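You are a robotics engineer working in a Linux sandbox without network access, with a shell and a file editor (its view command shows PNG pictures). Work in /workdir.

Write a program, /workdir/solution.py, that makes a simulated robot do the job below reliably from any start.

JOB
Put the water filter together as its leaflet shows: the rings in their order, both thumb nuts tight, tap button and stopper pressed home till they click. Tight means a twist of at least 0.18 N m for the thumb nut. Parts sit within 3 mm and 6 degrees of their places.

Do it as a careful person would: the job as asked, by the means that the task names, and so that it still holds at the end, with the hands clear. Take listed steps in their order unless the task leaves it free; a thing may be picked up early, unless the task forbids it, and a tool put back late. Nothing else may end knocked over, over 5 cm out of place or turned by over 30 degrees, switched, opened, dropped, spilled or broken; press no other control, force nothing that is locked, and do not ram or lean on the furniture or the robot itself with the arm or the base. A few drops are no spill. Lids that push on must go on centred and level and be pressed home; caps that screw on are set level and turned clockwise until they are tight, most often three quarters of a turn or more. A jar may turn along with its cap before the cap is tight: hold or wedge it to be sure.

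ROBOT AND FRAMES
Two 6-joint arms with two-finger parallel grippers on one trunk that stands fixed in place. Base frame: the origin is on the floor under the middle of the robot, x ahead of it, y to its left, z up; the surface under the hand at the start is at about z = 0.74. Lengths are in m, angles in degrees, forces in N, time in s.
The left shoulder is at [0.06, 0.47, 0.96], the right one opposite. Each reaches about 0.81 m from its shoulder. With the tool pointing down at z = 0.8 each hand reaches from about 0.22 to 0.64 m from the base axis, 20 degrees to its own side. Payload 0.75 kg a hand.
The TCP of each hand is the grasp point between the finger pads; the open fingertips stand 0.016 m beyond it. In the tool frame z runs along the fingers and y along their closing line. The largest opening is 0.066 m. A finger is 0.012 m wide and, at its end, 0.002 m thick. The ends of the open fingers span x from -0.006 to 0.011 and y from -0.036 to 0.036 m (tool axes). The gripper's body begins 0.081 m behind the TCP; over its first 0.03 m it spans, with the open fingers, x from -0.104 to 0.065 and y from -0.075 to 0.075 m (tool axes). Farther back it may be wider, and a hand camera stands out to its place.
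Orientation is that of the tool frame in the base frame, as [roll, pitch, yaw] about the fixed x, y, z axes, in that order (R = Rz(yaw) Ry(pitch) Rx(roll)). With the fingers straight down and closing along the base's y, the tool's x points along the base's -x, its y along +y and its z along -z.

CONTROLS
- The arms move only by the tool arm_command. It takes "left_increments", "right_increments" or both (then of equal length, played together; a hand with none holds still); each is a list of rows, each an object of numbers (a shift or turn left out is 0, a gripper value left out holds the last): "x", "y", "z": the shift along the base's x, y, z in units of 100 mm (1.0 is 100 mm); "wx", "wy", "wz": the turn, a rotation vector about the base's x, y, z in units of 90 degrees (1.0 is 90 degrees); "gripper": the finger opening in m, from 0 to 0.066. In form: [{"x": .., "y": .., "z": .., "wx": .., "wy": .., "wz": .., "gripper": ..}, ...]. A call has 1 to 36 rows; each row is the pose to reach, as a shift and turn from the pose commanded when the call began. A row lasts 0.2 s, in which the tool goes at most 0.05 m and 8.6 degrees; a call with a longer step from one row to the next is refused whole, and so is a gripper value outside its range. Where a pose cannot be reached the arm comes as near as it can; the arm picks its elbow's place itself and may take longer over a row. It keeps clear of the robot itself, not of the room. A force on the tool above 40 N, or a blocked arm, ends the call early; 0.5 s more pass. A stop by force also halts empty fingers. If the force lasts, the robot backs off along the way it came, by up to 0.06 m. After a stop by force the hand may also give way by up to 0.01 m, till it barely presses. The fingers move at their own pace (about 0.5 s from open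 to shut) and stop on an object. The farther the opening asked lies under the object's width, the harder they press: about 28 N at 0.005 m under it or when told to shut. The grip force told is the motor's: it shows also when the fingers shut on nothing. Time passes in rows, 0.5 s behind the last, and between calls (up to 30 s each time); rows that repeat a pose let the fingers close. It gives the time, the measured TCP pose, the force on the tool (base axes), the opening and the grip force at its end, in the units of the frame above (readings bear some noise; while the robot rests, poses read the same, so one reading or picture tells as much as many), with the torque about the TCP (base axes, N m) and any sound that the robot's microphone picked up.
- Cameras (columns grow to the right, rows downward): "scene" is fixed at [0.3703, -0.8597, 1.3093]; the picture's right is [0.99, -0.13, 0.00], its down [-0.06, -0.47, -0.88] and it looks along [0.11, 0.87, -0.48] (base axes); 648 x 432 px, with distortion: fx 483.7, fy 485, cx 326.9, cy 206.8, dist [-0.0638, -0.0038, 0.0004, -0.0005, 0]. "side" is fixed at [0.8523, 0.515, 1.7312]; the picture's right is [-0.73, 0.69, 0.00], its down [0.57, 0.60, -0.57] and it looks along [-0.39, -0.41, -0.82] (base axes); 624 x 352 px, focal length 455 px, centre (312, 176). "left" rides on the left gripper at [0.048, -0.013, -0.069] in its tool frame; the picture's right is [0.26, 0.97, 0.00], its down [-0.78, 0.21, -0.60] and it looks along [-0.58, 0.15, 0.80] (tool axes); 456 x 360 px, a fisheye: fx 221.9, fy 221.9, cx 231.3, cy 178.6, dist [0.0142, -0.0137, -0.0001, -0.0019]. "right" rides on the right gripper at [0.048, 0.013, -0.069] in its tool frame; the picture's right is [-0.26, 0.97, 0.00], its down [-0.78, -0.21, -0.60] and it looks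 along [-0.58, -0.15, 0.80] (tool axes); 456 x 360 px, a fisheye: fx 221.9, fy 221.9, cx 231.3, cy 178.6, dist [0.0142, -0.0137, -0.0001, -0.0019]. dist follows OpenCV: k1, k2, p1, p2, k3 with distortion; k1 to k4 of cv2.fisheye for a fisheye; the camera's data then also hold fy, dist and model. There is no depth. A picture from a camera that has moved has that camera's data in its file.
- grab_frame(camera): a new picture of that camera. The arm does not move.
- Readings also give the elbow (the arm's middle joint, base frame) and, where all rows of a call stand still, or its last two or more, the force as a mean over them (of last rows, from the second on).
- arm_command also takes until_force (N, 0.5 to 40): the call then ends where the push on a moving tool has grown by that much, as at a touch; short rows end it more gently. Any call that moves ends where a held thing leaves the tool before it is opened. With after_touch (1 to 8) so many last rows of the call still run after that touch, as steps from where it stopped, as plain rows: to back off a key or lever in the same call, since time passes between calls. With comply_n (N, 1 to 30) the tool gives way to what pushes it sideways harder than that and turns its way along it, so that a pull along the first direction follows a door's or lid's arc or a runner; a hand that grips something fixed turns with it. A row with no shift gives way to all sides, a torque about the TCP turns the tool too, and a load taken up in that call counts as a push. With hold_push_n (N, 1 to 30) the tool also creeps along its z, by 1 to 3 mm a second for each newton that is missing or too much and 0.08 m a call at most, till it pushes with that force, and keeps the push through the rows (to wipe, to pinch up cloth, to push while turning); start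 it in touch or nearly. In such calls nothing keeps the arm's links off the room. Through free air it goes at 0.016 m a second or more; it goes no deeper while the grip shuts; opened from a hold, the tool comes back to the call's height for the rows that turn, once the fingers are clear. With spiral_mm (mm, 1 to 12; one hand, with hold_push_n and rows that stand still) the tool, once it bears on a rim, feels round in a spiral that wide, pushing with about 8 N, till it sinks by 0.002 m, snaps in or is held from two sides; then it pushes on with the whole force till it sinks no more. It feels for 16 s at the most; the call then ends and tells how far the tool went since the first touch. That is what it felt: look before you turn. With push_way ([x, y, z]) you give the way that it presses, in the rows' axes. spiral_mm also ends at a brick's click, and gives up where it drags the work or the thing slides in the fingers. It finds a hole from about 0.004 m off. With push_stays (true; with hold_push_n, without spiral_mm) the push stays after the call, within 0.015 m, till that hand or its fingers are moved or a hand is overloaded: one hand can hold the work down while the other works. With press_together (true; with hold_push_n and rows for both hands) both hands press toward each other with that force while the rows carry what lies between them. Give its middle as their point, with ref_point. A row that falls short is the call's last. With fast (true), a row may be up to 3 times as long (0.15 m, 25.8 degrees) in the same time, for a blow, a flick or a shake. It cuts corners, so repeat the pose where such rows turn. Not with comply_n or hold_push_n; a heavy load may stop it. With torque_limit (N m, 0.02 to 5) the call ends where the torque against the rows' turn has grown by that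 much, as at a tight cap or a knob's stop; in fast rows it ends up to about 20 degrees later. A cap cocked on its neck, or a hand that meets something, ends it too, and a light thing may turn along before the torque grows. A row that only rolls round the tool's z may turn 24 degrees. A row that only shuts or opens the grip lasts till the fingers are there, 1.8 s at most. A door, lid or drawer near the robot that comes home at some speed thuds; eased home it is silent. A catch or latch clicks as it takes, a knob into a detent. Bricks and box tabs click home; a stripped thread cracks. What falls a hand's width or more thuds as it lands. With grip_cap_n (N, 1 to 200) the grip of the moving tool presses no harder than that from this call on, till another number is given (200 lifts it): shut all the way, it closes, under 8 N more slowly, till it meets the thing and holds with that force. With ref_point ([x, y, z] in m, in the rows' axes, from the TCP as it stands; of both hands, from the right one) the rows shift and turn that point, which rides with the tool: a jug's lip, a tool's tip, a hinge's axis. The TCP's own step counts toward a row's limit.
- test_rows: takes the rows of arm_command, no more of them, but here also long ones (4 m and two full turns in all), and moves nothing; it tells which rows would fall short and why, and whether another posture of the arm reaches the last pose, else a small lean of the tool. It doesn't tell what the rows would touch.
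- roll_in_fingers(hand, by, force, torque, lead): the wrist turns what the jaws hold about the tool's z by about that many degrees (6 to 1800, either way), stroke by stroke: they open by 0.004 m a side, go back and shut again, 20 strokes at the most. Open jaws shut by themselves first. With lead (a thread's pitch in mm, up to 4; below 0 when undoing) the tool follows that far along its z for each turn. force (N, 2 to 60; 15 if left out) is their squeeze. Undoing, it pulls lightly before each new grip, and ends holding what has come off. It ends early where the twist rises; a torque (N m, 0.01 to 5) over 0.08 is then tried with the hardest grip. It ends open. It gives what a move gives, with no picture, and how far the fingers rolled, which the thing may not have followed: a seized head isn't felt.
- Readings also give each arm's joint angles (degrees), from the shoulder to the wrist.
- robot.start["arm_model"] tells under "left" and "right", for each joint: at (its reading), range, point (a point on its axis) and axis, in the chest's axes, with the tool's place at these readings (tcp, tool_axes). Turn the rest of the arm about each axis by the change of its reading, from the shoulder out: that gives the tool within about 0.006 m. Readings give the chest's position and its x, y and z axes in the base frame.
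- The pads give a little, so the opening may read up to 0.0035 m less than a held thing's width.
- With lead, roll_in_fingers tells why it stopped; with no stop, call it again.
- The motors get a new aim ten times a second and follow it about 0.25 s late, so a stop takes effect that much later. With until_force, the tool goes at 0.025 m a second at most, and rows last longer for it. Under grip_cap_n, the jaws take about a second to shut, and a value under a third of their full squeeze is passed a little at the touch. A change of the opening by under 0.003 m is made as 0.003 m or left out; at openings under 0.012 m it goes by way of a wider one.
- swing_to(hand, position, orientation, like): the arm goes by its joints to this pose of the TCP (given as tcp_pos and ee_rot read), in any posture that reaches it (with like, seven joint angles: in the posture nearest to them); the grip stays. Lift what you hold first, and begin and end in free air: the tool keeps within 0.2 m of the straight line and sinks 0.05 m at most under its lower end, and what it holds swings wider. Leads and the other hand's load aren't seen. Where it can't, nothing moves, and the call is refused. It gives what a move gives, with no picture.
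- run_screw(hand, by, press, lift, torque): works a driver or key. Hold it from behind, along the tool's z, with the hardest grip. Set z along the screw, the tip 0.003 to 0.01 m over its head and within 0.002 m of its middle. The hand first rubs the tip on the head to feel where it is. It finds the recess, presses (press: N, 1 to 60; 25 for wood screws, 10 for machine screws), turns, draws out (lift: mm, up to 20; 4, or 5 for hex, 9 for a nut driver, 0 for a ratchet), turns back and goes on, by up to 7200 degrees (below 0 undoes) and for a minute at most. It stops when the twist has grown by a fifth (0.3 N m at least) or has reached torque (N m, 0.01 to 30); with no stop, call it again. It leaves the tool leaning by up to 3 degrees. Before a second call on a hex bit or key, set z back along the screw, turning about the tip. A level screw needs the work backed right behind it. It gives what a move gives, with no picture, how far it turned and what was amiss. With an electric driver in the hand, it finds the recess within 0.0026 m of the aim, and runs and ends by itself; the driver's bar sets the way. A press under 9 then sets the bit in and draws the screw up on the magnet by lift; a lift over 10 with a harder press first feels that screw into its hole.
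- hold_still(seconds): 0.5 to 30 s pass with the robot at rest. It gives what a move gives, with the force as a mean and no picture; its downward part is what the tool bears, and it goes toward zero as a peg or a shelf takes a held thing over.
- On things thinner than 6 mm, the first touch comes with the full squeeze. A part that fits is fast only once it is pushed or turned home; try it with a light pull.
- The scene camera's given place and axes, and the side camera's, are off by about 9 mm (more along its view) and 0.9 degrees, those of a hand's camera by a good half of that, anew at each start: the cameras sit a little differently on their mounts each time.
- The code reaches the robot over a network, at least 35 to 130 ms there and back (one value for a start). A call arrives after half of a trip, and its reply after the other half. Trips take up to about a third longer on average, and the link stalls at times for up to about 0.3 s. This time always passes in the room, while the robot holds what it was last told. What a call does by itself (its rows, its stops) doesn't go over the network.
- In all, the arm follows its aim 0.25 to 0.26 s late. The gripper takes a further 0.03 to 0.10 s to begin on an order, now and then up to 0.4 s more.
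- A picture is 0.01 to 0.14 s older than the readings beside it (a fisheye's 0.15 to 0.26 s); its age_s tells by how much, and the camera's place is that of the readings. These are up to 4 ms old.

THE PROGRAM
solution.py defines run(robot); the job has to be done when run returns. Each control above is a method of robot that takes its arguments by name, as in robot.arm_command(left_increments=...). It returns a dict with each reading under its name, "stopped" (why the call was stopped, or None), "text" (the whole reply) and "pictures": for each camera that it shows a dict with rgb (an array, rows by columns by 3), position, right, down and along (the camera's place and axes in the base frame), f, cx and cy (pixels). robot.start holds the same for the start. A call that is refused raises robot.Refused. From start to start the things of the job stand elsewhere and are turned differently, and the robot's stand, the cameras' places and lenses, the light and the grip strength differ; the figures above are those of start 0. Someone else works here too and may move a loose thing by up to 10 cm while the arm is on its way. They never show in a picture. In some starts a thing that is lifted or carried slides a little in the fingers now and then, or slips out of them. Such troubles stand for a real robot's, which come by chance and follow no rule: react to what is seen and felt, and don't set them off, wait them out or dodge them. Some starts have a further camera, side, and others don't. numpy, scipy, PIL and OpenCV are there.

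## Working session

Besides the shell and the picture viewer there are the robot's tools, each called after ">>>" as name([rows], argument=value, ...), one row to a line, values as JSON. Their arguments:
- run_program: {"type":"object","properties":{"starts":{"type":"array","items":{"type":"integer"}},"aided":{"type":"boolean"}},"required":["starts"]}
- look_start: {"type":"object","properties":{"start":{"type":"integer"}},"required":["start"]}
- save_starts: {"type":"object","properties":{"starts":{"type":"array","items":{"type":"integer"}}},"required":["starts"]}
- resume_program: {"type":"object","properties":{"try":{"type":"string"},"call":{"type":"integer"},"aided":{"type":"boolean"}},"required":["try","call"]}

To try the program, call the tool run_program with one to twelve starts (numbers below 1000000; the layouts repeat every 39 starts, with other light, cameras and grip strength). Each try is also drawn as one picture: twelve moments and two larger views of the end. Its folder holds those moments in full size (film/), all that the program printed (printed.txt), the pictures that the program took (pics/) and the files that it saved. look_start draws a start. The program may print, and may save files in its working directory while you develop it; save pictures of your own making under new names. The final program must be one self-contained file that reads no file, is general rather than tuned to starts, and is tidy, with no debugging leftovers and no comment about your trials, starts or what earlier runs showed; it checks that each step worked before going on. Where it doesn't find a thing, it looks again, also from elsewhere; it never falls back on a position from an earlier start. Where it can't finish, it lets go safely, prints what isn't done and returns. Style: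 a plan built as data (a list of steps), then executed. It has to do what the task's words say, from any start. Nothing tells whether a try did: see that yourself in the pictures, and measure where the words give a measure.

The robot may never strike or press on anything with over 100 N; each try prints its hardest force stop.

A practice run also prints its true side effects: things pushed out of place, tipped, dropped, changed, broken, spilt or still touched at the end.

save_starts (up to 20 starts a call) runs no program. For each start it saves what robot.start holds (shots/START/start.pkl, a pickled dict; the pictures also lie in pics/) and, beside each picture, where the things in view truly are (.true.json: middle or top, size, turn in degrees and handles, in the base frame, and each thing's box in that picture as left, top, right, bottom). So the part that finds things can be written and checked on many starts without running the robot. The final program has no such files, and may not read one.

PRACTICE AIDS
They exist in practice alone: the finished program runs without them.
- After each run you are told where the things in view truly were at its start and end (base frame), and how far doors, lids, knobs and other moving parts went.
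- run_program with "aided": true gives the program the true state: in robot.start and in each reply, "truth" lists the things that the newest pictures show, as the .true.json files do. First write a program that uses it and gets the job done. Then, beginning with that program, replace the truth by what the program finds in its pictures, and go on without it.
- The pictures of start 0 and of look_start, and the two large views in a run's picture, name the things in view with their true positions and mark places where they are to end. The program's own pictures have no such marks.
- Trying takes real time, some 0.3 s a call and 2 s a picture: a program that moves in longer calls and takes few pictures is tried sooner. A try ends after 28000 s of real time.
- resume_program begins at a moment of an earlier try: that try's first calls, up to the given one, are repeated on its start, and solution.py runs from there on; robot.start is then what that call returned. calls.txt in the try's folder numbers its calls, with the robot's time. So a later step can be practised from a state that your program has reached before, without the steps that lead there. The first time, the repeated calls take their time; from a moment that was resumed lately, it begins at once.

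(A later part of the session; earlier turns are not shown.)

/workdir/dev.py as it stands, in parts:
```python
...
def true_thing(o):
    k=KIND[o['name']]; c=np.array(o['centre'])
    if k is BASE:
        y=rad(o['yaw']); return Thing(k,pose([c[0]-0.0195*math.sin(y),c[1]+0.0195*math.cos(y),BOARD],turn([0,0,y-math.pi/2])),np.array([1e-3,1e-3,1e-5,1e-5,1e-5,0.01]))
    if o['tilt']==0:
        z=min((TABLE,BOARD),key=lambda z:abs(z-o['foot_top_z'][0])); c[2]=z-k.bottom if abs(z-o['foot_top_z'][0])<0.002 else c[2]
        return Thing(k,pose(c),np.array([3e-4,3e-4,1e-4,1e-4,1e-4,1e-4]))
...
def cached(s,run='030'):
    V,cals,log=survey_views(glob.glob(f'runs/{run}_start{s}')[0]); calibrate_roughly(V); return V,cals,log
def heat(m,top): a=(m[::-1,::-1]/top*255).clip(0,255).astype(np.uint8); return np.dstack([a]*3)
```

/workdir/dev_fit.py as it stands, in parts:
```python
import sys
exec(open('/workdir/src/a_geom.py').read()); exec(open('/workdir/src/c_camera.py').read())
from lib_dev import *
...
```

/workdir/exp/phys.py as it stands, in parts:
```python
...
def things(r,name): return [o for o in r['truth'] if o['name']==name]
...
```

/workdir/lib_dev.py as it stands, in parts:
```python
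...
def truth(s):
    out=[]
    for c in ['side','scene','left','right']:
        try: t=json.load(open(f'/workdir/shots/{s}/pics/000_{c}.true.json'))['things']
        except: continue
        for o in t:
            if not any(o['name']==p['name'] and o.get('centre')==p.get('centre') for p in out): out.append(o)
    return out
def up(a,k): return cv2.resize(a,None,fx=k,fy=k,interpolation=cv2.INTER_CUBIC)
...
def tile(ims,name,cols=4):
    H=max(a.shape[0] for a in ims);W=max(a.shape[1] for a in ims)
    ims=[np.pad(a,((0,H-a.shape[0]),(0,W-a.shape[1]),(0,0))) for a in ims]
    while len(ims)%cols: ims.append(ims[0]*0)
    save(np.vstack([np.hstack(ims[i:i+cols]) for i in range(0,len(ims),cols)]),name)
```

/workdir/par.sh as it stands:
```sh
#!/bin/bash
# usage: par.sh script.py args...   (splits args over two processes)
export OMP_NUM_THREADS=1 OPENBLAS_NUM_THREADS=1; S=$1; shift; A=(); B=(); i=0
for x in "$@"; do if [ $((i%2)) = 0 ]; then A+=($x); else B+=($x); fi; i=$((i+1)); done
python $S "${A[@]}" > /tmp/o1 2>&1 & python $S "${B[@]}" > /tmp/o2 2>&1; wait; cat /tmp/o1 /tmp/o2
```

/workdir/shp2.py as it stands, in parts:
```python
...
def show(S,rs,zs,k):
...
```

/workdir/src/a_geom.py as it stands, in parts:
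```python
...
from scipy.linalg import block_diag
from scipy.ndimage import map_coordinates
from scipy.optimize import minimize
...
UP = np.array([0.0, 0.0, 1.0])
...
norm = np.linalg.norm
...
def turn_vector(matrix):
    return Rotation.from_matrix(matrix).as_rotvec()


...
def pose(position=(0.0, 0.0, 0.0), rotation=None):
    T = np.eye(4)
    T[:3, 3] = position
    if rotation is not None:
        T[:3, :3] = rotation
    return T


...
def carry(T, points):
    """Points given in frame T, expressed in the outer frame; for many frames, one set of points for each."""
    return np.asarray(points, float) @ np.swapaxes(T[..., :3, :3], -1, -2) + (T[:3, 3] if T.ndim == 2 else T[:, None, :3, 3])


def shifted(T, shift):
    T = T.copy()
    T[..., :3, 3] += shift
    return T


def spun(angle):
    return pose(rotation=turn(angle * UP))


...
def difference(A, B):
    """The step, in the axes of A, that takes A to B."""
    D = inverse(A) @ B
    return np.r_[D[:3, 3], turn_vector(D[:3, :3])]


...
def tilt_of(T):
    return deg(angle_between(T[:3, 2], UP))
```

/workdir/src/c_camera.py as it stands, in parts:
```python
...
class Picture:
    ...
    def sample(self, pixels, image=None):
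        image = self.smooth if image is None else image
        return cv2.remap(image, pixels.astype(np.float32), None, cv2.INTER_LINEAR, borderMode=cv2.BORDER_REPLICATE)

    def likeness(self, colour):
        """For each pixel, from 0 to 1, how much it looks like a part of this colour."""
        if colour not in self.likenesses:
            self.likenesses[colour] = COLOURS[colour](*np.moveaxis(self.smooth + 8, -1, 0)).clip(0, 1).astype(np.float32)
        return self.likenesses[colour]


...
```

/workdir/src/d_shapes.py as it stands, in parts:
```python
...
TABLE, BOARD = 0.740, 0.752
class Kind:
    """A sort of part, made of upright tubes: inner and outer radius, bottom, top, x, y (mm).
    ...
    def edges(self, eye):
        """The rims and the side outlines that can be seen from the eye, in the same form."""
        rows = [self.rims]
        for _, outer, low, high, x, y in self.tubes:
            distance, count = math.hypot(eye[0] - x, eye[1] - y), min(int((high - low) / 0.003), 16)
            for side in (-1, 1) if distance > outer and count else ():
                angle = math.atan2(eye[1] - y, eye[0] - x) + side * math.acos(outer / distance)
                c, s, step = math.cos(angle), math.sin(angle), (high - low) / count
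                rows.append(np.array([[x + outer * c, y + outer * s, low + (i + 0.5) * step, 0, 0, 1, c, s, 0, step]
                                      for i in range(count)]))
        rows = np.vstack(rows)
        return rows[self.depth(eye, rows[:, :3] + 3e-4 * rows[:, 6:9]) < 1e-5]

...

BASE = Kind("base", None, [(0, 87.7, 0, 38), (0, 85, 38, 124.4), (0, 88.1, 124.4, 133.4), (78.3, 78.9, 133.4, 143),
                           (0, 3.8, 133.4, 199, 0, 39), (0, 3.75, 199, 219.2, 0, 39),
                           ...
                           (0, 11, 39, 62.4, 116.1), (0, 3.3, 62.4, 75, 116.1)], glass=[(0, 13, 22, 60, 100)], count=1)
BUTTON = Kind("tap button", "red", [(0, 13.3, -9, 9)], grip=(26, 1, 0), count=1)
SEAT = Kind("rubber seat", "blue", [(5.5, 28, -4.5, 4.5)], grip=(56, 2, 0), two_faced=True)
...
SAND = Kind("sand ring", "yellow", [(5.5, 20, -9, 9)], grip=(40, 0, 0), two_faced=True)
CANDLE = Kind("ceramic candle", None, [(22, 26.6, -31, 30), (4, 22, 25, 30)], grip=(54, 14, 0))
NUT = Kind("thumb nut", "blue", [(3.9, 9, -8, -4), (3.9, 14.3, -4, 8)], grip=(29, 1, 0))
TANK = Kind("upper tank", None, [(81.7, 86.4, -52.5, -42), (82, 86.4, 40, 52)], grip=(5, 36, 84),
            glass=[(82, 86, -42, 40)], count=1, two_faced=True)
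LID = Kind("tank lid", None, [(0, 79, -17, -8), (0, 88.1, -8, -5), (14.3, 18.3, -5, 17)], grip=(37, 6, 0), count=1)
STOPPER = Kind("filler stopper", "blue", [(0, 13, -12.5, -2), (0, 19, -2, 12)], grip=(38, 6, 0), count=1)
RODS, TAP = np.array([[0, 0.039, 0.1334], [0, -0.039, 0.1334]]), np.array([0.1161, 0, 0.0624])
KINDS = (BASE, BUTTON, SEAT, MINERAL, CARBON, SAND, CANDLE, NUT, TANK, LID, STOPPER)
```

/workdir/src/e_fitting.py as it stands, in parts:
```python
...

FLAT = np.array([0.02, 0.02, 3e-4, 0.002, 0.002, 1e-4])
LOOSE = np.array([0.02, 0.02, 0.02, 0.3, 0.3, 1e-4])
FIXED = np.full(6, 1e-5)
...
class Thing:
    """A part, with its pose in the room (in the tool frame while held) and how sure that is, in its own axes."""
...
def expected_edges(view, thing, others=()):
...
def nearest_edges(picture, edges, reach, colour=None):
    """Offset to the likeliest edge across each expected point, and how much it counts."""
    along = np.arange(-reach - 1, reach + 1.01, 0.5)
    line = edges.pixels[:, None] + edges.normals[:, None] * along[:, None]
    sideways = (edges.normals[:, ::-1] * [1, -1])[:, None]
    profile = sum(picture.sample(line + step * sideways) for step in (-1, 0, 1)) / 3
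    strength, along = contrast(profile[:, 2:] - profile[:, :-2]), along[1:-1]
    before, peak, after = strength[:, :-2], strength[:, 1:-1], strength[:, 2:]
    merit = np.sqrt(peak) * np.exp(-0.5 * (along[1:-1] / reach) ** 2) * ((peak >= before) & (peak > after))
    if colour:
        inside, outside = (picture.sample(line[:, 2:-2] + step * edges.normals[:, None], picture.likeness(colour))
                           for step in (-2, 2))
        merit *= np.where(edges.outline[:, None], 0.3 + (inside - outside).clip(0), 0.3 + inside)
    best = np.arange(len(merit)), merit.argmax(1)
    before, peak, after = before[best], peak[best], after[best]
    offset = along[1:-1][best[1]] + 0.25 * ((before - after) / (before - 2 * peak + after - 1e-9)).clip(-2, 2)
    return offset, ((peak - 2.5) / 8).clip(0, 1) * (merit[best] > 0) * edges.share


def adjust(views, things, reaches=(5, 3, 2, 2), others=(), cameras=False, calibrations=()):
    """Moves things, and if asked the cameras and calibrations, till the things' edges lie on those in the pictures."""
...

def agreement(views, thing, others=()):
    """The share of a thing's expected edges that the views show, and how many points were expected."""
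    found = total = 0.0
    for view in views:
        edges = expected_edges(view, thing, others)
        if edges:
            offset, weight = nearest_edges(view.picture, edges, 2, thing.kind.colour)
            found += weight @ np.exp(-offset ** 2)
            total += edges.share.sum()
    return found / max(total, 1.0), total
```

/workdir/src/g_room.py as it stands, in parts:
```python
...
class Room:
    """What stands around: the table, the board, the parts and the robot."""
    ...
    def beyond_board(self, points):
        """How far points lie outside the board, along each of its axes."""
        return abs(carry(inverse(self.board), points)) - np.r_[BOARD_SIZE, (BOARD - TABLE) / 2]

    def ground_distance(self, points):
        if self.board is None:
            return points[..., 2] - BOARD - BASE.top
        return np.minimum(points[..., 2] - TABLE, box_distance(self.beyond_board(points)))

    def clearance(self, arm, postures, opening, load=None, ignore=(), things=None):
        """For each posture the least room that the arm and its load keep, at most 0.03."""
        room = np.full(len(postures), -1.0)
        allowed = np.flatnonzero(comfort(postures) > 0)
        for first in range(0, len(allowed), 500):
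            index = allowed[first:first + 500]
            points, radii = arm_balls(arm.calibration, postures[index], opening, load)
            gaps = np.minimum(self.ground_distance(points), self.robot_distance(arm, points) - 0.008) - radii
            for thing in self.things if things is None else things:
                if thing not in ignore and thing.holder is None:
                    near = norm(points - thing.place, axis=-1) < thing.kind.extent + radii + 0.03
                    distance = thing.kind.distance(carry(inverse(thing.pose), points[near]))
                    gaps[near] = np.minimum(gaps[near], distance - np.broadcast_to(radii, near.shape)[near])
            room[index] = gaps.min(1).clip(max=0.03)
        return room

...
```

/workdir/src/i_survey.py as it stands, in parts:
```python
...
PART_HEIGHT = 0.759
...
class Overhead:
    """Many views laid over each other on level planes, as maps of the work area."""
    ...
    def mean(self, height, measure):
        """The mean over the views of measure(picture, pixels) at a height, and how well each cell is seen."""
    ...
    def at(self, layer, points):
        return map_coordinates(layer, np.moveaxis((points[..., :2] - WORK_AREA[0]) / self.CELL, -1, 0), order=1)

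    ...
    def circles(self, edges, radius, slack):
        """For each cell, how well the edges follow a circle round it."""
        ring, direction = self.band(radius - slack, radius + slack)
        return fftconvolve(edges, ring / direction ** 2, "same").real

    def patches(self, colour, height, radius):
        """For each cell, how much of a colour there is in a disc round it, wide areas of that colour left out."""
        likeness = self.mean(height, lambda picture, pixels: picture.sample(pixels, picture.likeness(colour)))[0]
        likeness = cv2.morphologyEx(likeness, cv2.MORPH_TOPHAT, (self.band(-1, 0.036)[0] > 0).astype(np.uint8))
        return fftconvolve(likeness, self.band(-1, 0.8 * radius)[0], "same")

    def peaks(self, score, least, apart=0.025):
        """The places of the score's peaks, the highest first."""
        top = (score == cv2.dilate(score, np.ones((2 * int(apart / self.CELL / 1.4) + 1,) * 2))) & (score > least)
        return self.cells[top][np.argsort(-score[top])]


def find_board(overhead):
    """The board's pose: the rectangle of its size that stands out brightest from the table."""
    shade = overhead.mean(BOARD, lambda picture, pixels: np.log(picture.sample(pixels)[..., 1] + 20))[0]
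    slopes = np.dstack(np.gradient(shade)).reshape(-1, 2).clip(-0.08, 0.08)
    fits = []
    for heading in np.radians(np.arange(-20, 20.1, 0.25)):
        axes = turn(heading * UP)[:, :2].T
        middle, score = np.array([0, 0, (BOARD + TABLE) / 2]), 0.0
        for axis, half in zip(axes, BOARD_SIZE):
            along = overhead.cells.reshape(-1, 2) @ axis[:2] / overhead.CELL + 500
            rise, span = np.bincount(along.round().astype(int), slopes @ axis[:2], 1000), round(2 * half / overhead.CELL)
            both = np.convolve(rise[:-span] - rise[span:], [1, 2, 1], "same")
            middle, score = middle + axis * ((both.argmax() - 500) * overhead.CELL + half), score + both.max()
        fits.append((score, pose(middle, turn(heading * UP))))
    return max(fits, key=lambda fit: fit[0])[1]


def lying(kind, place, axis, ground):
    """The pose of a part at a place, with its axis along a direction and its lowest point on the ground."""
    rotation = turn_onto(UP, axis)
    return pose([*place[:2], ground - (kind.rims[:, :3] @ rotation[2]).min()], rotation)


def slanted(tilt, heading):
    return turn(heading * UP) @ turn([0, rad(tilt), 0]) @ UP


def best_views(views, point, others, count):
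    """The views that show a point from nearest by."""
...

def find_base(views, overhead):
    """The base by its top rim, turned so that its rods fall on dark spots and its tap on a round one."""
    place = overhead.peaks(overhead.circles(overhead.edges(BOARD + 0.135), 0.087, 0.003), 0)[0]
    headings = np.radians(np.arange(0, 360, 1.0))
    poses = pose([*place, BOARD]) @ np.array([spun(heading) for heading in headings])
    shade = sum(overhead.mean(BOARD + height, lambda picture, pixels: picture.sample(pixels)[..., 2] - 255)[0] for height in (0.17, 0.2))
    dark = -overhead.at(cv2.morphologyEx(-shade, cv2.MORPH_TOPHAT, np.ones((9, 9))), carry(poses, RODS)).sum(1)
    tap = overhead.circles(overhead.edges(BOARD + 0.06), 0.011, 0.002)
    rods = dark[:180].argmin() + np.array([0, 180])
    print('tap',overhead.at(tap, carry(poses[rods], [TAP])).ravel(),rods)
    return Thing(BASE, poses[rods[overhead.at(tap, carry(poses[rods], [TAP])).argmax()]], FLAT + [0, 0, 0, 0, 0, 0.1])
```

```bash
cd /workdir && python - <<'E'
s=open('src/i_survey.py').read()
s=s.replace("np.log(picture.sample(pixels)[..., 1] + 20))[0]","np.log(picture.sample(pixels)[..., 1:].sum(-1) + 40))[0]").replace("clip(-0.08, 0.08)","clip(-0.04, 0.04)")
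a=s.index('def find_base(')
s=s[:a]+'''def find_base(views, overhead):
    """The base by its top rim, set so that its rods fall on dark spots and its tap on the side that shows one."""
    place = overhead.peaks(overhead.circles(overhead.edges(BOARD + 0.135), 0.087, 0.003), 0)[0]
    poses = np.array([spun(heading) for heading in np.radians(np.arange(180))])
    poses = np.vstack([shifted(poses, [*place + 0.001 * (np.array(step) - 8), BOARD]) for step in np.ndindex(17, 17)])
    dark = sum(overhead.mean(BOARD + height, lambda picture, pixels: 255 - picture.sample(pixels)[..., 2])[0]
               for height in (0.15, 0.18, 0.21))
    dark = cv2.morphologyEx(dark, cv2.MORPH_TOPHAT, np.ones((9, 9)))
    best = poses[overhead.at(dark, carry(poses, RODS.solids[::2, [4, 5, 2]])).prod(1).argmax()]
    bases = [Thing(BASE, best @ spun(heading), STANDING) for heading in (0, math.pi)]
    for base in bases:
        adjust(views, [base], (2, 2))
    print('tap',[agreement(views, Thing(TAP, base.pose), [base]) for base in bases],difference(best,bases[0].pose)[[0,1,5]]*[1e3,1e3,57.3])
    return max(bases, key=lambda base: agreement(views, Thing(TAP, base.pose), [base]))


def recognise(room, views, kinds, place, others):
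    """Tries each kind at a place, flat and then lying in other ways. Gives the best fit of each, with its score."""
    views = best_views(views, np.r_[place[:2], PART_HEIGHT], others, 6)
    others = [other for other in others if norm(other.place[:2] - place[:2]) < other.kind.extent + 0.15]
    inset = -room.beyond_board(np.r_[place[:2], BOARD])[:2].max()

    def fitted(thing, reaches):
        adjust(views, [thing], reaches, others)
        return agreement(views, thing, others) - 15 * room.misfit(thing), thing

    def best(trials):
        rough = sorted((fitted(thing, (4, 3)) for thing in trials), key=lambda fit: -fit[0])
        return max((fitted(thing, (3, 2, 2)) for _, thing in rough[:3]), key=lambda fit: fit[0])

    fits = [best([Thing(kind, lying(kind, place, axis, BOARD if inset > 0 else TABLE), FLAT)
                  for axis in (UP, -UP)[:2 - kind.two_faced]]) for kind in kinds]
    if max(score for score, _ in fits) < 0.7 or -0.03 < inset < 0.004:
        for index, kind in enumerate(kinds):
            axes = [slanted(tilt, heading) for tilt in (20, 52, 90, 130, 160)[:3 if kind.two_faced else 5]
                    for heading in np.radians(np.arange(0, 360, 45 if 45 < tilt < 135 else 90))]
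            score, thing = best([Thing(kind, lying(kind, place, axis, BOARD if inset > 0.01 else TABLE), LOOSE) for axis in axes])
            if score > fits[index][0] + 0.03:
                fits[index] = score, thing
    return fits


def find_large(room, views):
    """Adds the base, the tank and the lid to the room, where they are not known yet."""
    overhead = Overhead(views, [thing for thing in room.things if thing.kind is BASE])
    if room.lacks(BASE):
        room.things.append(find_base(views, overhead))
    for kind, rim in ((TANK, TANK.top), (LID, -0.005)):
        if room.lacks(kind):
            score = overhead.circles(overhead.edges(BOARD - 0.002 + rim - kind.bottom), kind.radius - 0.001, 0.004)
            taken = [thing.place[:2] for thing in room.things if thing.kind.radius > 0.08]
            for place in [place for place in overhead.peaks(score, 0.15) if norm(taken - place, axis=1).min() > 0.13][:1]:
                thing = Thing(kind, lying(kind, place, UP, BOARD - 0.002), LOOSE)
                adjust(views, [thing], (8, 5, 3, 2, 2), room.things)
                if agreement(views, thing, room.things) > 0.35:
                    room.things.append(thing)


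def find_small(room, views, least=0.45, spare=3):
    """Adds the small parts that the views show and that are not known yet to the room."""
    overhead = Overhead(views, [thing for thing in room.things if thing.kind in (BASE, LID)])
    edges = overhead.edges(BOARD + 0.015)
    holed = overhead.circles(edges, 0.02, 0.002) + overhead.circles(edges, 0.0055, 0.0015)
    for colours in (["blue"], ["black"], ["red", "yellow"], ["white"]):
        fits = []
        for colour in colours:
            kinds = [kind for kind in KINDS if kind.colour == colour and room.lacks(kind)]
            if not kinds:
                continue
            if colour == "white":
                score = overhead.patches(colour, BOARD + 0.027, 0.026) + 0.8 * maximum_filter(sum(
                    overhead.circles(edges, radius, 0.002) for edges in [overhead.edges(BOARD + 0.059)] for radius in (0.0266, 0.004)), 3)
            else:
                score = overhead.patches(colour, PART_HEIGHT, 0.016) + 0.5 * holed
            places = [place for place in overhead.peaks(score, 0.3) if room.gap_at(place) > 0.004]
            for place in places[:sum(map(room.lacks, kinds)) + spare]:
                r=[(score + 0.2 * colouring(views, thing, room.things), score, thing)
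                         for score, thing in recognise(room, views, kinds, place, room.things)]
                if DEBUG: DEBUG(colour,place,overhead.at(score,place[None])[0],r)
                fits+=r
        for _, score, thing in sorted(fits, key=lambda fit: -fit[0]):
            if score > least and room.lacks(thing.kind) and room.gap_at(thing.place) > 0:
                room.things.append(thing)
DEBUG=None
'''
open('src/i_survey.py','w').write(s)

s=open('src/d_shapes.py').read()
s=s.replace('''RODS, TAP = np.array([[0, 0.039, 0.1334], [0, -0.039, 0.1334]]), np.array([0.1161, 0, 0.0624])
''','')
a=s.index('BASE = Kind'); b=s.index('BUTTON = Kind')
s=s[:a]+'''RODS = Kind("rods", None, [(0, 3.8, 133.4, 219.2, 0, 39), (0, 3.8, 133.4, 219.2, 0, -39)])
TAP = Kind("tap", None, [(0, 11, 39, 62.4, 116.1), (0, 3.3, 62.4, 75, 116.1)])
BASE = Kind("base", None, [(0, 87.7, 0, 38), (0, 85, 38, 124.4), (0, 88.1, 124.4, 133.4), (78.3, 78.9, 133.4, 143),
                           *1e3 * RODS.tubes, *1e3 * TAP.tubes], glass=[(0, 13, 22, 60, 100)], count=1)
'''+s[b:]
s=s.replace('CANDLE = Kind("ceramic candle", None','CANDLE = Kind("ceramic candle", "white"').replace('grip=(26, 1, 0), count=1)','grip=(26, 1, 0), count=1, two_faced=True)')
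s=s.replace("min(int((high - low) / 0.003), 16)","min(int((high - low) / 0.003), 24)")
open('src/d_shapes.py','w').write(s)
s=open('src/i_survey.py').read().replace('RODS.solids[::2, [4, 5, 2]]','RODS.tubes[:, [4, 5, 2]]').replace('from scipy.ndimage import map_coordinates','')
open('src/i_survey.py','w').write(s)
s=open('src/a_geom.py').read().replace('import map_coordinates','import map_coordinates, maximum_filter'); open('src/a_geom.py','w').write(s)

s=open('src/e_fitting.py').read()
s=s.replace('''FLAT = np.array([0.02, 0.02, 3e-4, 0.002, 0.002, 1e-4])
''','''FLAT = np.array([0.02, 0.02, 1e-4, 2e-4, 2e-4, 1e-4])
STANDING = np.array([0.02, 0.02, 1e-4, 1e-4, 1e-4, 0.1])
''')
a=s.index('def agreement(')
s=s[:a]+'''def agreement(views, thing, others=()):
    """The share of a thing's expected edges that the views show."""
    found, total = 0.0, 4.0
    for view in views:
        edges = expected_edges(view, thing, others)
        if edges:
            offset, weight = nearest_edges(view.picture, edges, 2, thing.kind.colour)
            found, total = found + weight @ np.exp(-offset ** 2), total + edges.share.sum()
    return found / total


def colouring(views, thing, others=()):
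    """How much of its colour a thing shows along the inside of its edges."""
    found, total = 0.0, 4.0
    for view in views:
        edges = expected_edges(view, thing, others)
        if edges:
            inside = view.picture.sample((edges.pixels - 1.5 * edges.normals)[None], view.picture.likeness(thing.kind.colour))
            found, total = found + inside[0] @ edges.share, total + edges.share.sum()
    return found / total
'''
s=s.replace("    if colour:\n","    if colour not in (None, \"white\"):\n")
open('src/e_fitting.py','w').write(s)

s=open('src/g_room.py').read()
s=s.replace('''    def clearance(self''','''    def lacks(self, kind):
        return kind.count - sum(thing.kind is kind for thing in self.things)

    def gap_at(self, place):
        """How far a place on the table lies outside the nearest thing's circle."""
        return min([norm(thing.place[:2] - place[:2]) - thing.kind.radius for thing in self.things if not thing.holder], default=1.0)

    def misfit(self, thing):
        """By how much more than the fit's doubt a thing would float over the ground, or be sunk in it."""
        return max(abs(self.ground_distance(carry(thing.pose, thing.kind.rims[:, :3])).min()) - 0.002, 0.0)

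    def clearance(self''')
open('src/g_room.py','w').write(s)
E
cat >> dev.py <<'E'
def err(t,T):
    c=[np.array(o['centre']) for o in T if o['name']==t.kind.name]
    return min(((t.place-x)*1e3 for x in c),key=norm) if c else np.zeros(3)
def judge(room,V,T):
    tr=lambda t,G=np.eye(4): min([o for o in T if o['name']==t.kind.name],key=lambda o:norm(carry(G,t.place)-o['centre']),default=None)
    P=[(t.place,tr(t)['centre']) for t in room.things if tr(t) and tr(t)['tilt']==0 and norm(err(t,T))<20 and t.kind is not TANK]; A,B=np.array(P)[:,0],np.array(P)[:,1]
    R=Rotation.align_vectors(B-B.mean(0),A-A.mean(0))[0].as_matrix(); G=pose(B.mean(0)-R@A.mean(0),R); out=[]; worst=0
    for t in room.things:
        o=tr(t,G); a=agreement(best_views(V,t.place,[x for x in room.things if x is not t],6),t,room.things)
        if t.kind is BASE:
            b=[true_thing(o) for o in T if o['name']=='filter base'][0]; d=difference(b.pose,G@t.pose)*np.r_[[1e3]*3,[57.3]*3]; out.insert(0,f'base {d[[0,1,2,5]].round(1)}'+' BAD'*int(abs(d[5])>1.5))
        elif o is None: out.append(f'btn{t.place.round(2)} {tilt_of(t.pose):.0f} a{a:.2f}')
        else:
            e=norm(carry(G,t.place)-o['centre'])*1e3; ti=tilt_of(t.pose); dt=min(abs(ti-o['tilt']),abs(180-ti-o['tilt']) if t.kind.two_faced else 999); worst=max(worst,e)
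            if e>2.5 or dt>5 or a<0.55: out.append(f"{t.kind.name[:6]} e{e:.1f} tilt {ti:.0f}/{o['tilt']} a{a:.2f}")
    out+=[f'LACKS {k.name}' for k in KINDS if room.lacks(k)]
    return f'G{np.degrees(turn_vector(R)).round(1)}{((B-A).mean(0)*1e3).round(1)} worst {worst:.1f} | '+' | '.join(out)
E
cat > t3.py <<'E'
from dev import *
import dev
for s in sys.argv[1:]:
    V,cals,log=cached(s); t0=time.time(); T=truth(int(s)%39); C=list(cals.values()); room=Room([])
    room.board=find_board(Overhead(V)); find_small(room,V,0.3,0); room.things=[t for t in room.things if t.kind is not CANDLE]
    adjust(V,room.things,(4,3,3,2),cameras=True,calibrations=C); t1=time.time(); room.things=[]
    room.board=find_board(Overhead(V)); find_large(room,V); t2=time.time()
    def dbg(col,p,sc,r):
        o=min(T,key=lambda o:norm(np.array(o['centre'][:2])-p)); d=norm(np.array(o['centre'][:2])-p)
        open(f'/tmp/seeds{s}','a').write(f"{s} {col} seed {sc:.2f} {p} true {o['name'][:8] if d<0.025 else '-'} {o['tilt'] if d<0.025 else ''} : "+' '.join(f'{t.kind.name[:4]} {b:.2f} c{(a-b)*5:.2f} t{tilt_of(t.pose):.0f}' for a,b,t in r)+'\n')
    dev.DEBUG=dbg; open(f'/tmp/seeds{s}','w')
    find_small(room,V); t3=time.time(); dev.DEBUG=None
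    adjust(V,room.things,(2,2,2),cameras=True,calibrations=C)
    print(s,judge(room,V,T),'board',difference(room.things[0].pose@spun(math.pi),room.board)[[0,1,5]]*[1e3,1e3,57.3],f'{t1-t0:.0f} {t2-t1:.0f} {t3-t2:.0f} {time.time()-t3:.0f}',flush=True)
E
./par.sh t3.py 24 20 32 17 28 13 6 35 10 22 26 11
```

```text
tap [np.float64(0.11102266488630812), np.float64(0.5756495658580175)] [ 1.75 -1.21 -0.9 ]
24 G[0.  0.  0.1][ 3.1  0.5 -0.2] worst 1.4 | base [-0.4  0.1 -0.1 -0.5] | btn[ 0.65 -0.06  0.75] 0 a0.62 board [-38.16   0.29   0.34] 22 6 25 2
tap [np.float64(0.5540264128477018), np.float64(0.0569633571706769)] [-1.12  1.23 -0.85]
32 G[ 0.   0.1 -0.3][-5.3 -0.  -0. ] worst 2.5 | base [-0.5  0.1 -0.2 -0.3] | upper  e2.5 tilt 0/0 a0.64 | rubber e0.8 tilt 16/22 a0.75 | btn[0.55 0.19 0.76] 0 a0.77 | sand r e0.5 tilt 0/0 a0.49 | cerami e0.3 tilt 0/0 a0.46 board [-37.85   1.43   0.23] 22 6 35 2
tap [np.float64(0.5809529246299929), np.float64(0.09198442011274142)] [-0.38  1.48 -1.64]
28 G[ 0.  -0.1  0.8][2.2 7.3 0. ] worst 2.2 | base [-0.6 -0.6 -0.4  0.3] | filler e1.5 tilt 6/0 a0.71 | rubber e2.2 tilt 14/23 a0.66 | btn[0.44 0.35 0.76] 0 a0.78 board [-40.68   0.68  -0.44] 23 5 30 2
tap [np.float64(0.10647373502521026), np.float64(0.5737129145643404)] [ 1.05 -2.17 -1.07]
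6 G[ 0.1 -0.  -0.3][-2.1  0.5 -0.1] worst 2.4 | base [ 0.2 -0.5 -0.2 -0.5] | btn[0.49 0.05 0.76] 7 a0.70 board [-39.97   0.2    0.14] 18 6 27 2
tap [np.float64(0.11462445956765896), np.float64(0.5801510159862234)] [ 0.45 -2.48  0.05]
10 G[ 0.   0.  -0.9][-0.2 -5.5 -0.2] worst 2.6 | base [ 0.  -0.3 -0.1  0.2] | upper  e2.6 tilt 7/7 a0.70 | btn[0.25 0.27 0.76] 0 a0.73 board [-40.15   0.54  -0.14] 23 7 25 2
tap [np.float64(0.10305353454876162), np.float64(0.546481825903849)] [ 0.52 -2.53 -0.69]
26 G[0.  0.1 0.1][-1.7 -0.6 -0. ] worst 3.9 | base [-0.8 -0.8 -0.9  0.5] | thumb  e3.9 tilt 2/180 a0.76 | rubber e1.6 tilt 10/20 a0.69 | btn[0.45 0.33 0.76] 0 a0.79 board [-40.93  -0.13   0.12] 25 6 25 2
tap [np.float64(0.12449648520090721), np.float64(0.5747838614811592)] [-0.32 -2.22 -1.86]
20 G[-0. -0.  0.][-0.7  2.2 -0.1] worst 1.8 | base [ 0.4  0.1 -0.1  0.1] | btn[0.49 0.08 0.76] 0 a0.75 | minera e0.5 tilt 0/0 a0.53 | sand r e0.4 tilt 0/0 a0.53 | cerami e0.5 tilt 0/0 a0.55 | LACKS sand ring board [-71.04 -11.4   -0.07] 25 6 28 2
tap [np.float64(0.2005023596962814), np.float64(0.08584738761632271)] [ 1.34 -1.4   1.38]
17 G[-0.1 -0.   0.4][-5.5  0.6  2.2] worst 6.4 | base [ 0.2  0.8  1.9 -0.9] | upper  e3.0 tilt 1/0 a0.55 | rubber e6.4 tilt 0/18 a0.67 | thumb  e0.7 tilt 8/0 a0.68 | btn[0.36 0.14 0.76] 0 a0.63 | minera e2.4 tilt 0/0 a0.48 | cerami e1.4 tilt 0/0 a0.54 | LACKS sand ring board [ -38.1  -149.78    0.31] 24 6 38 2
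tap [np.float64(0.622685325819389), np.float64(0.11805122461552525)] [-1.32  2.7   0.07]
13 G[-0.   0.   0.1][0.2 1.8 0.1] worst 1.5 | base [-0.9 -0.7 -0.9 -0. ] | filler e0.8 tilt 6/0 a0.75 | btn[ 0.57 -0.02  0.76] 7 a0.78 board [-40.55   1.02   0.1 ] 25 5 24 2
tap [np.float64(0.03626265692182946), np.float64(0.5259282793313944)] [ 1.8  -1.23 -0.27]
35 G[-0.1  0.   0.4][-3.1  4.3 -0.6] worst 320.2 | base [-0.4  0.1 -0.4 -0.1] | filler e4.8 tilt 18/33 a0.64 | carbon e320.2 tilt 1/32 a0.77 | btn[0.26 0.27 0.76] 0 a0.67 | sand r e75.7 tilt 2/0 a0.73 board [-38.02   0.9    0.52] 23 5 36 2
tap [np.float64(0.08242821677006183), np.float64(0.523936538245086)] [-3.12 -1.63 -0.88]
22 G[ 0.   0.  -0.1][ 1.1 -0.9 -0.2] worst 2.2 | base [-0.5  0.8 -0.4  0.2] | btn[0.47 0.33 0.76] 0 a0.73 board [ 24.61  77.8  -92.07] 25 6 22 2
tap [np.float64(0.14003364624884754), np.float64(0.5353447230323016)] [-0.78 -3.38 -0.74]
11 G[ 0.  -0.   0.3][ 4.8  3.5 -0.2] worst 2.3 | base [-0.   0.2 -0.3  0.4] | btn[0.67 0.16 0.75] 87 a0.73 board [-39.88   0.46  -0.03] 23 6 29 2
```

```bash
cd /workdir; cat /tmp/seeds20 /tmp/seeds17 | cut -c1-150; cat > t4.py <<'E'
from dev import *
ims=[]
for s in ('20','17'):
    V,cals,log=cached(s); O=Overhead(V)
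    m=np.dstack([O.mean(BOARD,lambda p,u:p.sample(u)[...,c])[0] for c in range(3)]); ims.append(up(m[::-1,::-1].astype(np.uint8),1.4))
    sh=O.mean(BOARD,lambda picture, pixels: np.log(picture.sample(pixels)[..., 1:].sum(-1) + 40))[0]; ims.append(up(heat(norm(np.dstack(np.gradient(sh)),axis=-1),0.08),1.4))
tile(ims,'a',2)
E
python t4.py
```

```text
20 blue seed 1.54 [ 0.38 -0.48] true thumb nu 0 : rubb 0.17 c0.14 t0 thum 0.80 c0.89 t0 fill 0.29 c0.38 t180
20 blue seed 1.37 [ 0.48 -0.18] true filler s 0 : rubb 0.11 c0.28 t0 thum 0.26 c0.86 t0 fill 0.78 c0.82 t0
20 blue seed 1.35 [0.38 0.38] true thumb nu 0 : rubb 0.21 c0.28 t85 thum 0.72 c0.80 t0 fill 0.35 c0.41 t115
20 blue seed 1.29 [ 0.35 -0.04] true rubber s 0 : rubb 0.80 c0.93 t0 thum 0.09 c0.98 t180 fill 0.16 c0.88 t180
20 blue seed 1.29 [ 0.32 -0.41] true rubber s 0 : rubb 0.77 c0.93 t0 thum 0.08 c0.95 t180 fill 0.20 c0.91 t180
20 blue seed 0.75 [0.41 0.27] true carbon r 0 : rubb 0.29 c0.00 t25 thum 0.36 c0.00 t67 fill 0.69 c0.00 t1
20 blue seed 0.67 [ 0.32 -0.11] true carbon r 0 : rubb 0.26 c0.00 t0 thum 0.25 c0.00 t0 fill 0.64 c0.00 t4
20 blue seed 0.67 [ 0.37 -0.32] true mineral  0 : rubb 0.31 c0.01 t38 thum 0.27 c0.00 t180 fill 0.58 c0.00 t22
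20 black seed 1.25 [ 0.32 -0.11] true carbon r 0 : carb 0.77 c0.36 t0
20 black seed 1.16 [0.41 0.27] true carbon r 0 : carb 0.87 c0.22 t0
20 black seed 0.67 [ 0.37 -0.32] true mineral  0 : carb 0.73 c0.00 t0
20 black seed 0.60 [ 0.17 -0.59] true -  : carb 0.12 c0.79 t110
20 black seed 0.59 [ 0.74 -0.65] true -  : carb 0.36 c0.45 t71
20 red seed 0.85 [ 0.37 -0.32] true mineral  0 : tap  0.35 c0.18 t0 mine 0.74 c0.10 t0
20 red seed 0.71 [0.49 0.08] true -  : tap  0.74 c0.29 t0 mine 0.23 c0.13 t0
20 red seed 0.68 [0.31 0.12] true mineral  0 : tap  0.38 c0.19 t0 mine 0.54 c0.10 t0
20 red seed 0.54 [ 0.32 -0.18] true sand rin 0 : tap  0.47 c0.00 t0 mine 0.53 c0.00 t0
20 red seed 0.50 [0.34 0.21] true sand rin 0 : tap  0.36 c0.00 t0 mine 0.44 c0.00 t0
20 red seed 0.39 [ 0.69 -0.32] true -  : tap  0.36 c0.03 t16 mine 0.28 c0.02 t89
20 yellow seed 0.67 [ 0.37 -0.32] true mineral  0 : sand 0.74 c0.00 t0
20 yellow seed 0.58 [ 0.32 -0.18] true sand rin 0 : sand 0.53 c0.08 t0
20 yellow seed 0.55 [0.34 0.21] true sand rin 0 : sand 0.44 c0.10 t0
20 yellow seed 0.55 [0.31 0.12] true mineral  0 : sand 0.54 c0.00 t0
20 yellow seed 0.36 [0.26 0.5 ] true -  : sand 0.13 c0.22 t0
20 white seed 1.82 [ 0.5  -0.49] true ceramic  0 : cera 0.76 c0.73 t1
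20 white seed 1.44 [0.45 0.14] true ceramic  0 : cera 0.55 c0.74 t0
20 white seed 0.83 [ 0.7  -0.19] true -  : cera 0.34 c0.85 t90
20 white seed 0.75 [ 0.33 -0.47] true -  : cera 0.30 c0.48 t86
20 white seed 0.73 [0.26 0.33] true -  : cera 0.31 c0.25 t96
17 blue seed 1.34 [ 0.41 -0.17] true filler s 0 : rubb 0.19 c0.30 t0 thum 0.27 c0.96 t0 fill 0.71 c0.73 t4
17 blue seed 1.33 [0.4  0.32] true thumb nu 0 : rubb 0.23 c0.21 t89 thum 0.54 c0.69 t5 fill 0.34 c0.33 t80
17 blue seed 1.16 [ 0.36 -0.32] true rubber s 0 : rubb 0.77 c0.93 t1 thum 0.22 c0.89 t50 fill 0.19 c0.73 t52
17 blue seed 1.13 [ 0.27 -0.05] true rubber s 18 : rubb 0.71 c0.79 t0 thum 0.20 c0.89 t132 fill 0.25 c0.77 t68
17 blue seed 1.06 [ 0.31 -0.46] true thumb nu 0 : rubb 0.21 c0.14 t0 thum 0.75 c0.86 t1 fill 0.27 c0.43 t94
17 blue seed 0.68 [ 0.73 -0.67] true -  : rubb 0.15 c0.54 t0 thum 0.15 c0.95 t54 fill 0.24 c0.95 t111
17 blue seed 0.65 [ 0.64 -0.67] true -  : rubb 0.19 c0.44 t0 thum 0.10 c0.91 t0 fill 0.11 c0.91 t0
17 blue seed 0.55 [0.34 0.21] true mineral  0 : rubb 0.22 c0.00 t39 thum 0.37 c0.00 t51 fill 0.37 c0.00 t23
17 black seed 1.28 [ 0.48 -0.2 ] true carbon r 0 : carb 0.79 c0.50 t2
17 black seed 1.12 [0.27 0.39] true carbon r 31 : carb 0.70 c0.31 t31
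17 black seed 0.82 [ 0.7  -0.65] true -  : carb 0.33 c0.63 t107
17 black seed 0.69 [ 0.75 -0.3 ] true -  : carb 0.21 c0.36 t0
17 black seed 0.61 [0.17 0.54] true -  : carb 0.24 c0.84 t72
17 red seed 1.14 [ 0.26 -0.29] true mineral  23 : tap  0.42 c0.68 t96 mine 0.57 c0.60 t20
17 red seed 0.84 [0.36 0.14] true -  : tap  0.66 c0.36 t0 mine 0.23 c0.16 t0
17 red seed 0.73 [0.34 0.21] true mineral  0 : tap  0.35 c0.19 t0 mine 0.54 c0.10 t0
17 red seed 0.55 [0.29 0.31] true sand rin 0 : tap  0.42 c0.00 t30 mine 0.42 c0.00 t2
17 red seed 0.37 [ 0.17 -0.28] true -  : tap  0.16 c0.34 t51 mine 0.07 c0.28 t58
17 red seed 0.37 [ 0.17 -0.31] true -  : tap  0.20 c0.31 t103 mine 0.04 c0.19 t0
17 yellow seed 0.57 [0.29 0.31] true sand rin 0 : sand 0.42 c0.08 t2
17 yellow seed 0.55 [0.34 0.21] true mineral  0 : sand 0.54 c0.00 t0
17 yellow seed 0.36 [ 0.38 -0.25] true sand rin 0 : sand 0.29 c0.01 t22
17 yellow seed 0.31 [ 0.26 -0.29] true mineral  23 : sand 0.57 c0.00 t20
17 white seed 1.18 [0.47 0.15] true ceramic  0 : cera 0.54 c0.75 t1
17 white seed 0.83 [ 0.64 -0.02] true ceramic  17 : cera 0.52 c0.40 t18
17 white seed 0.68 [ 0.3  -0.32] true -  : cera 0.21 c0.56 t88
17 white seed 0.65 [ 0.76 -0.17] true -  : cera 0.23 c0.55 t88
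17 white seed 0.62 [ 0.3  -0.28] true -  : cera 0.23 c0.85 t87
```

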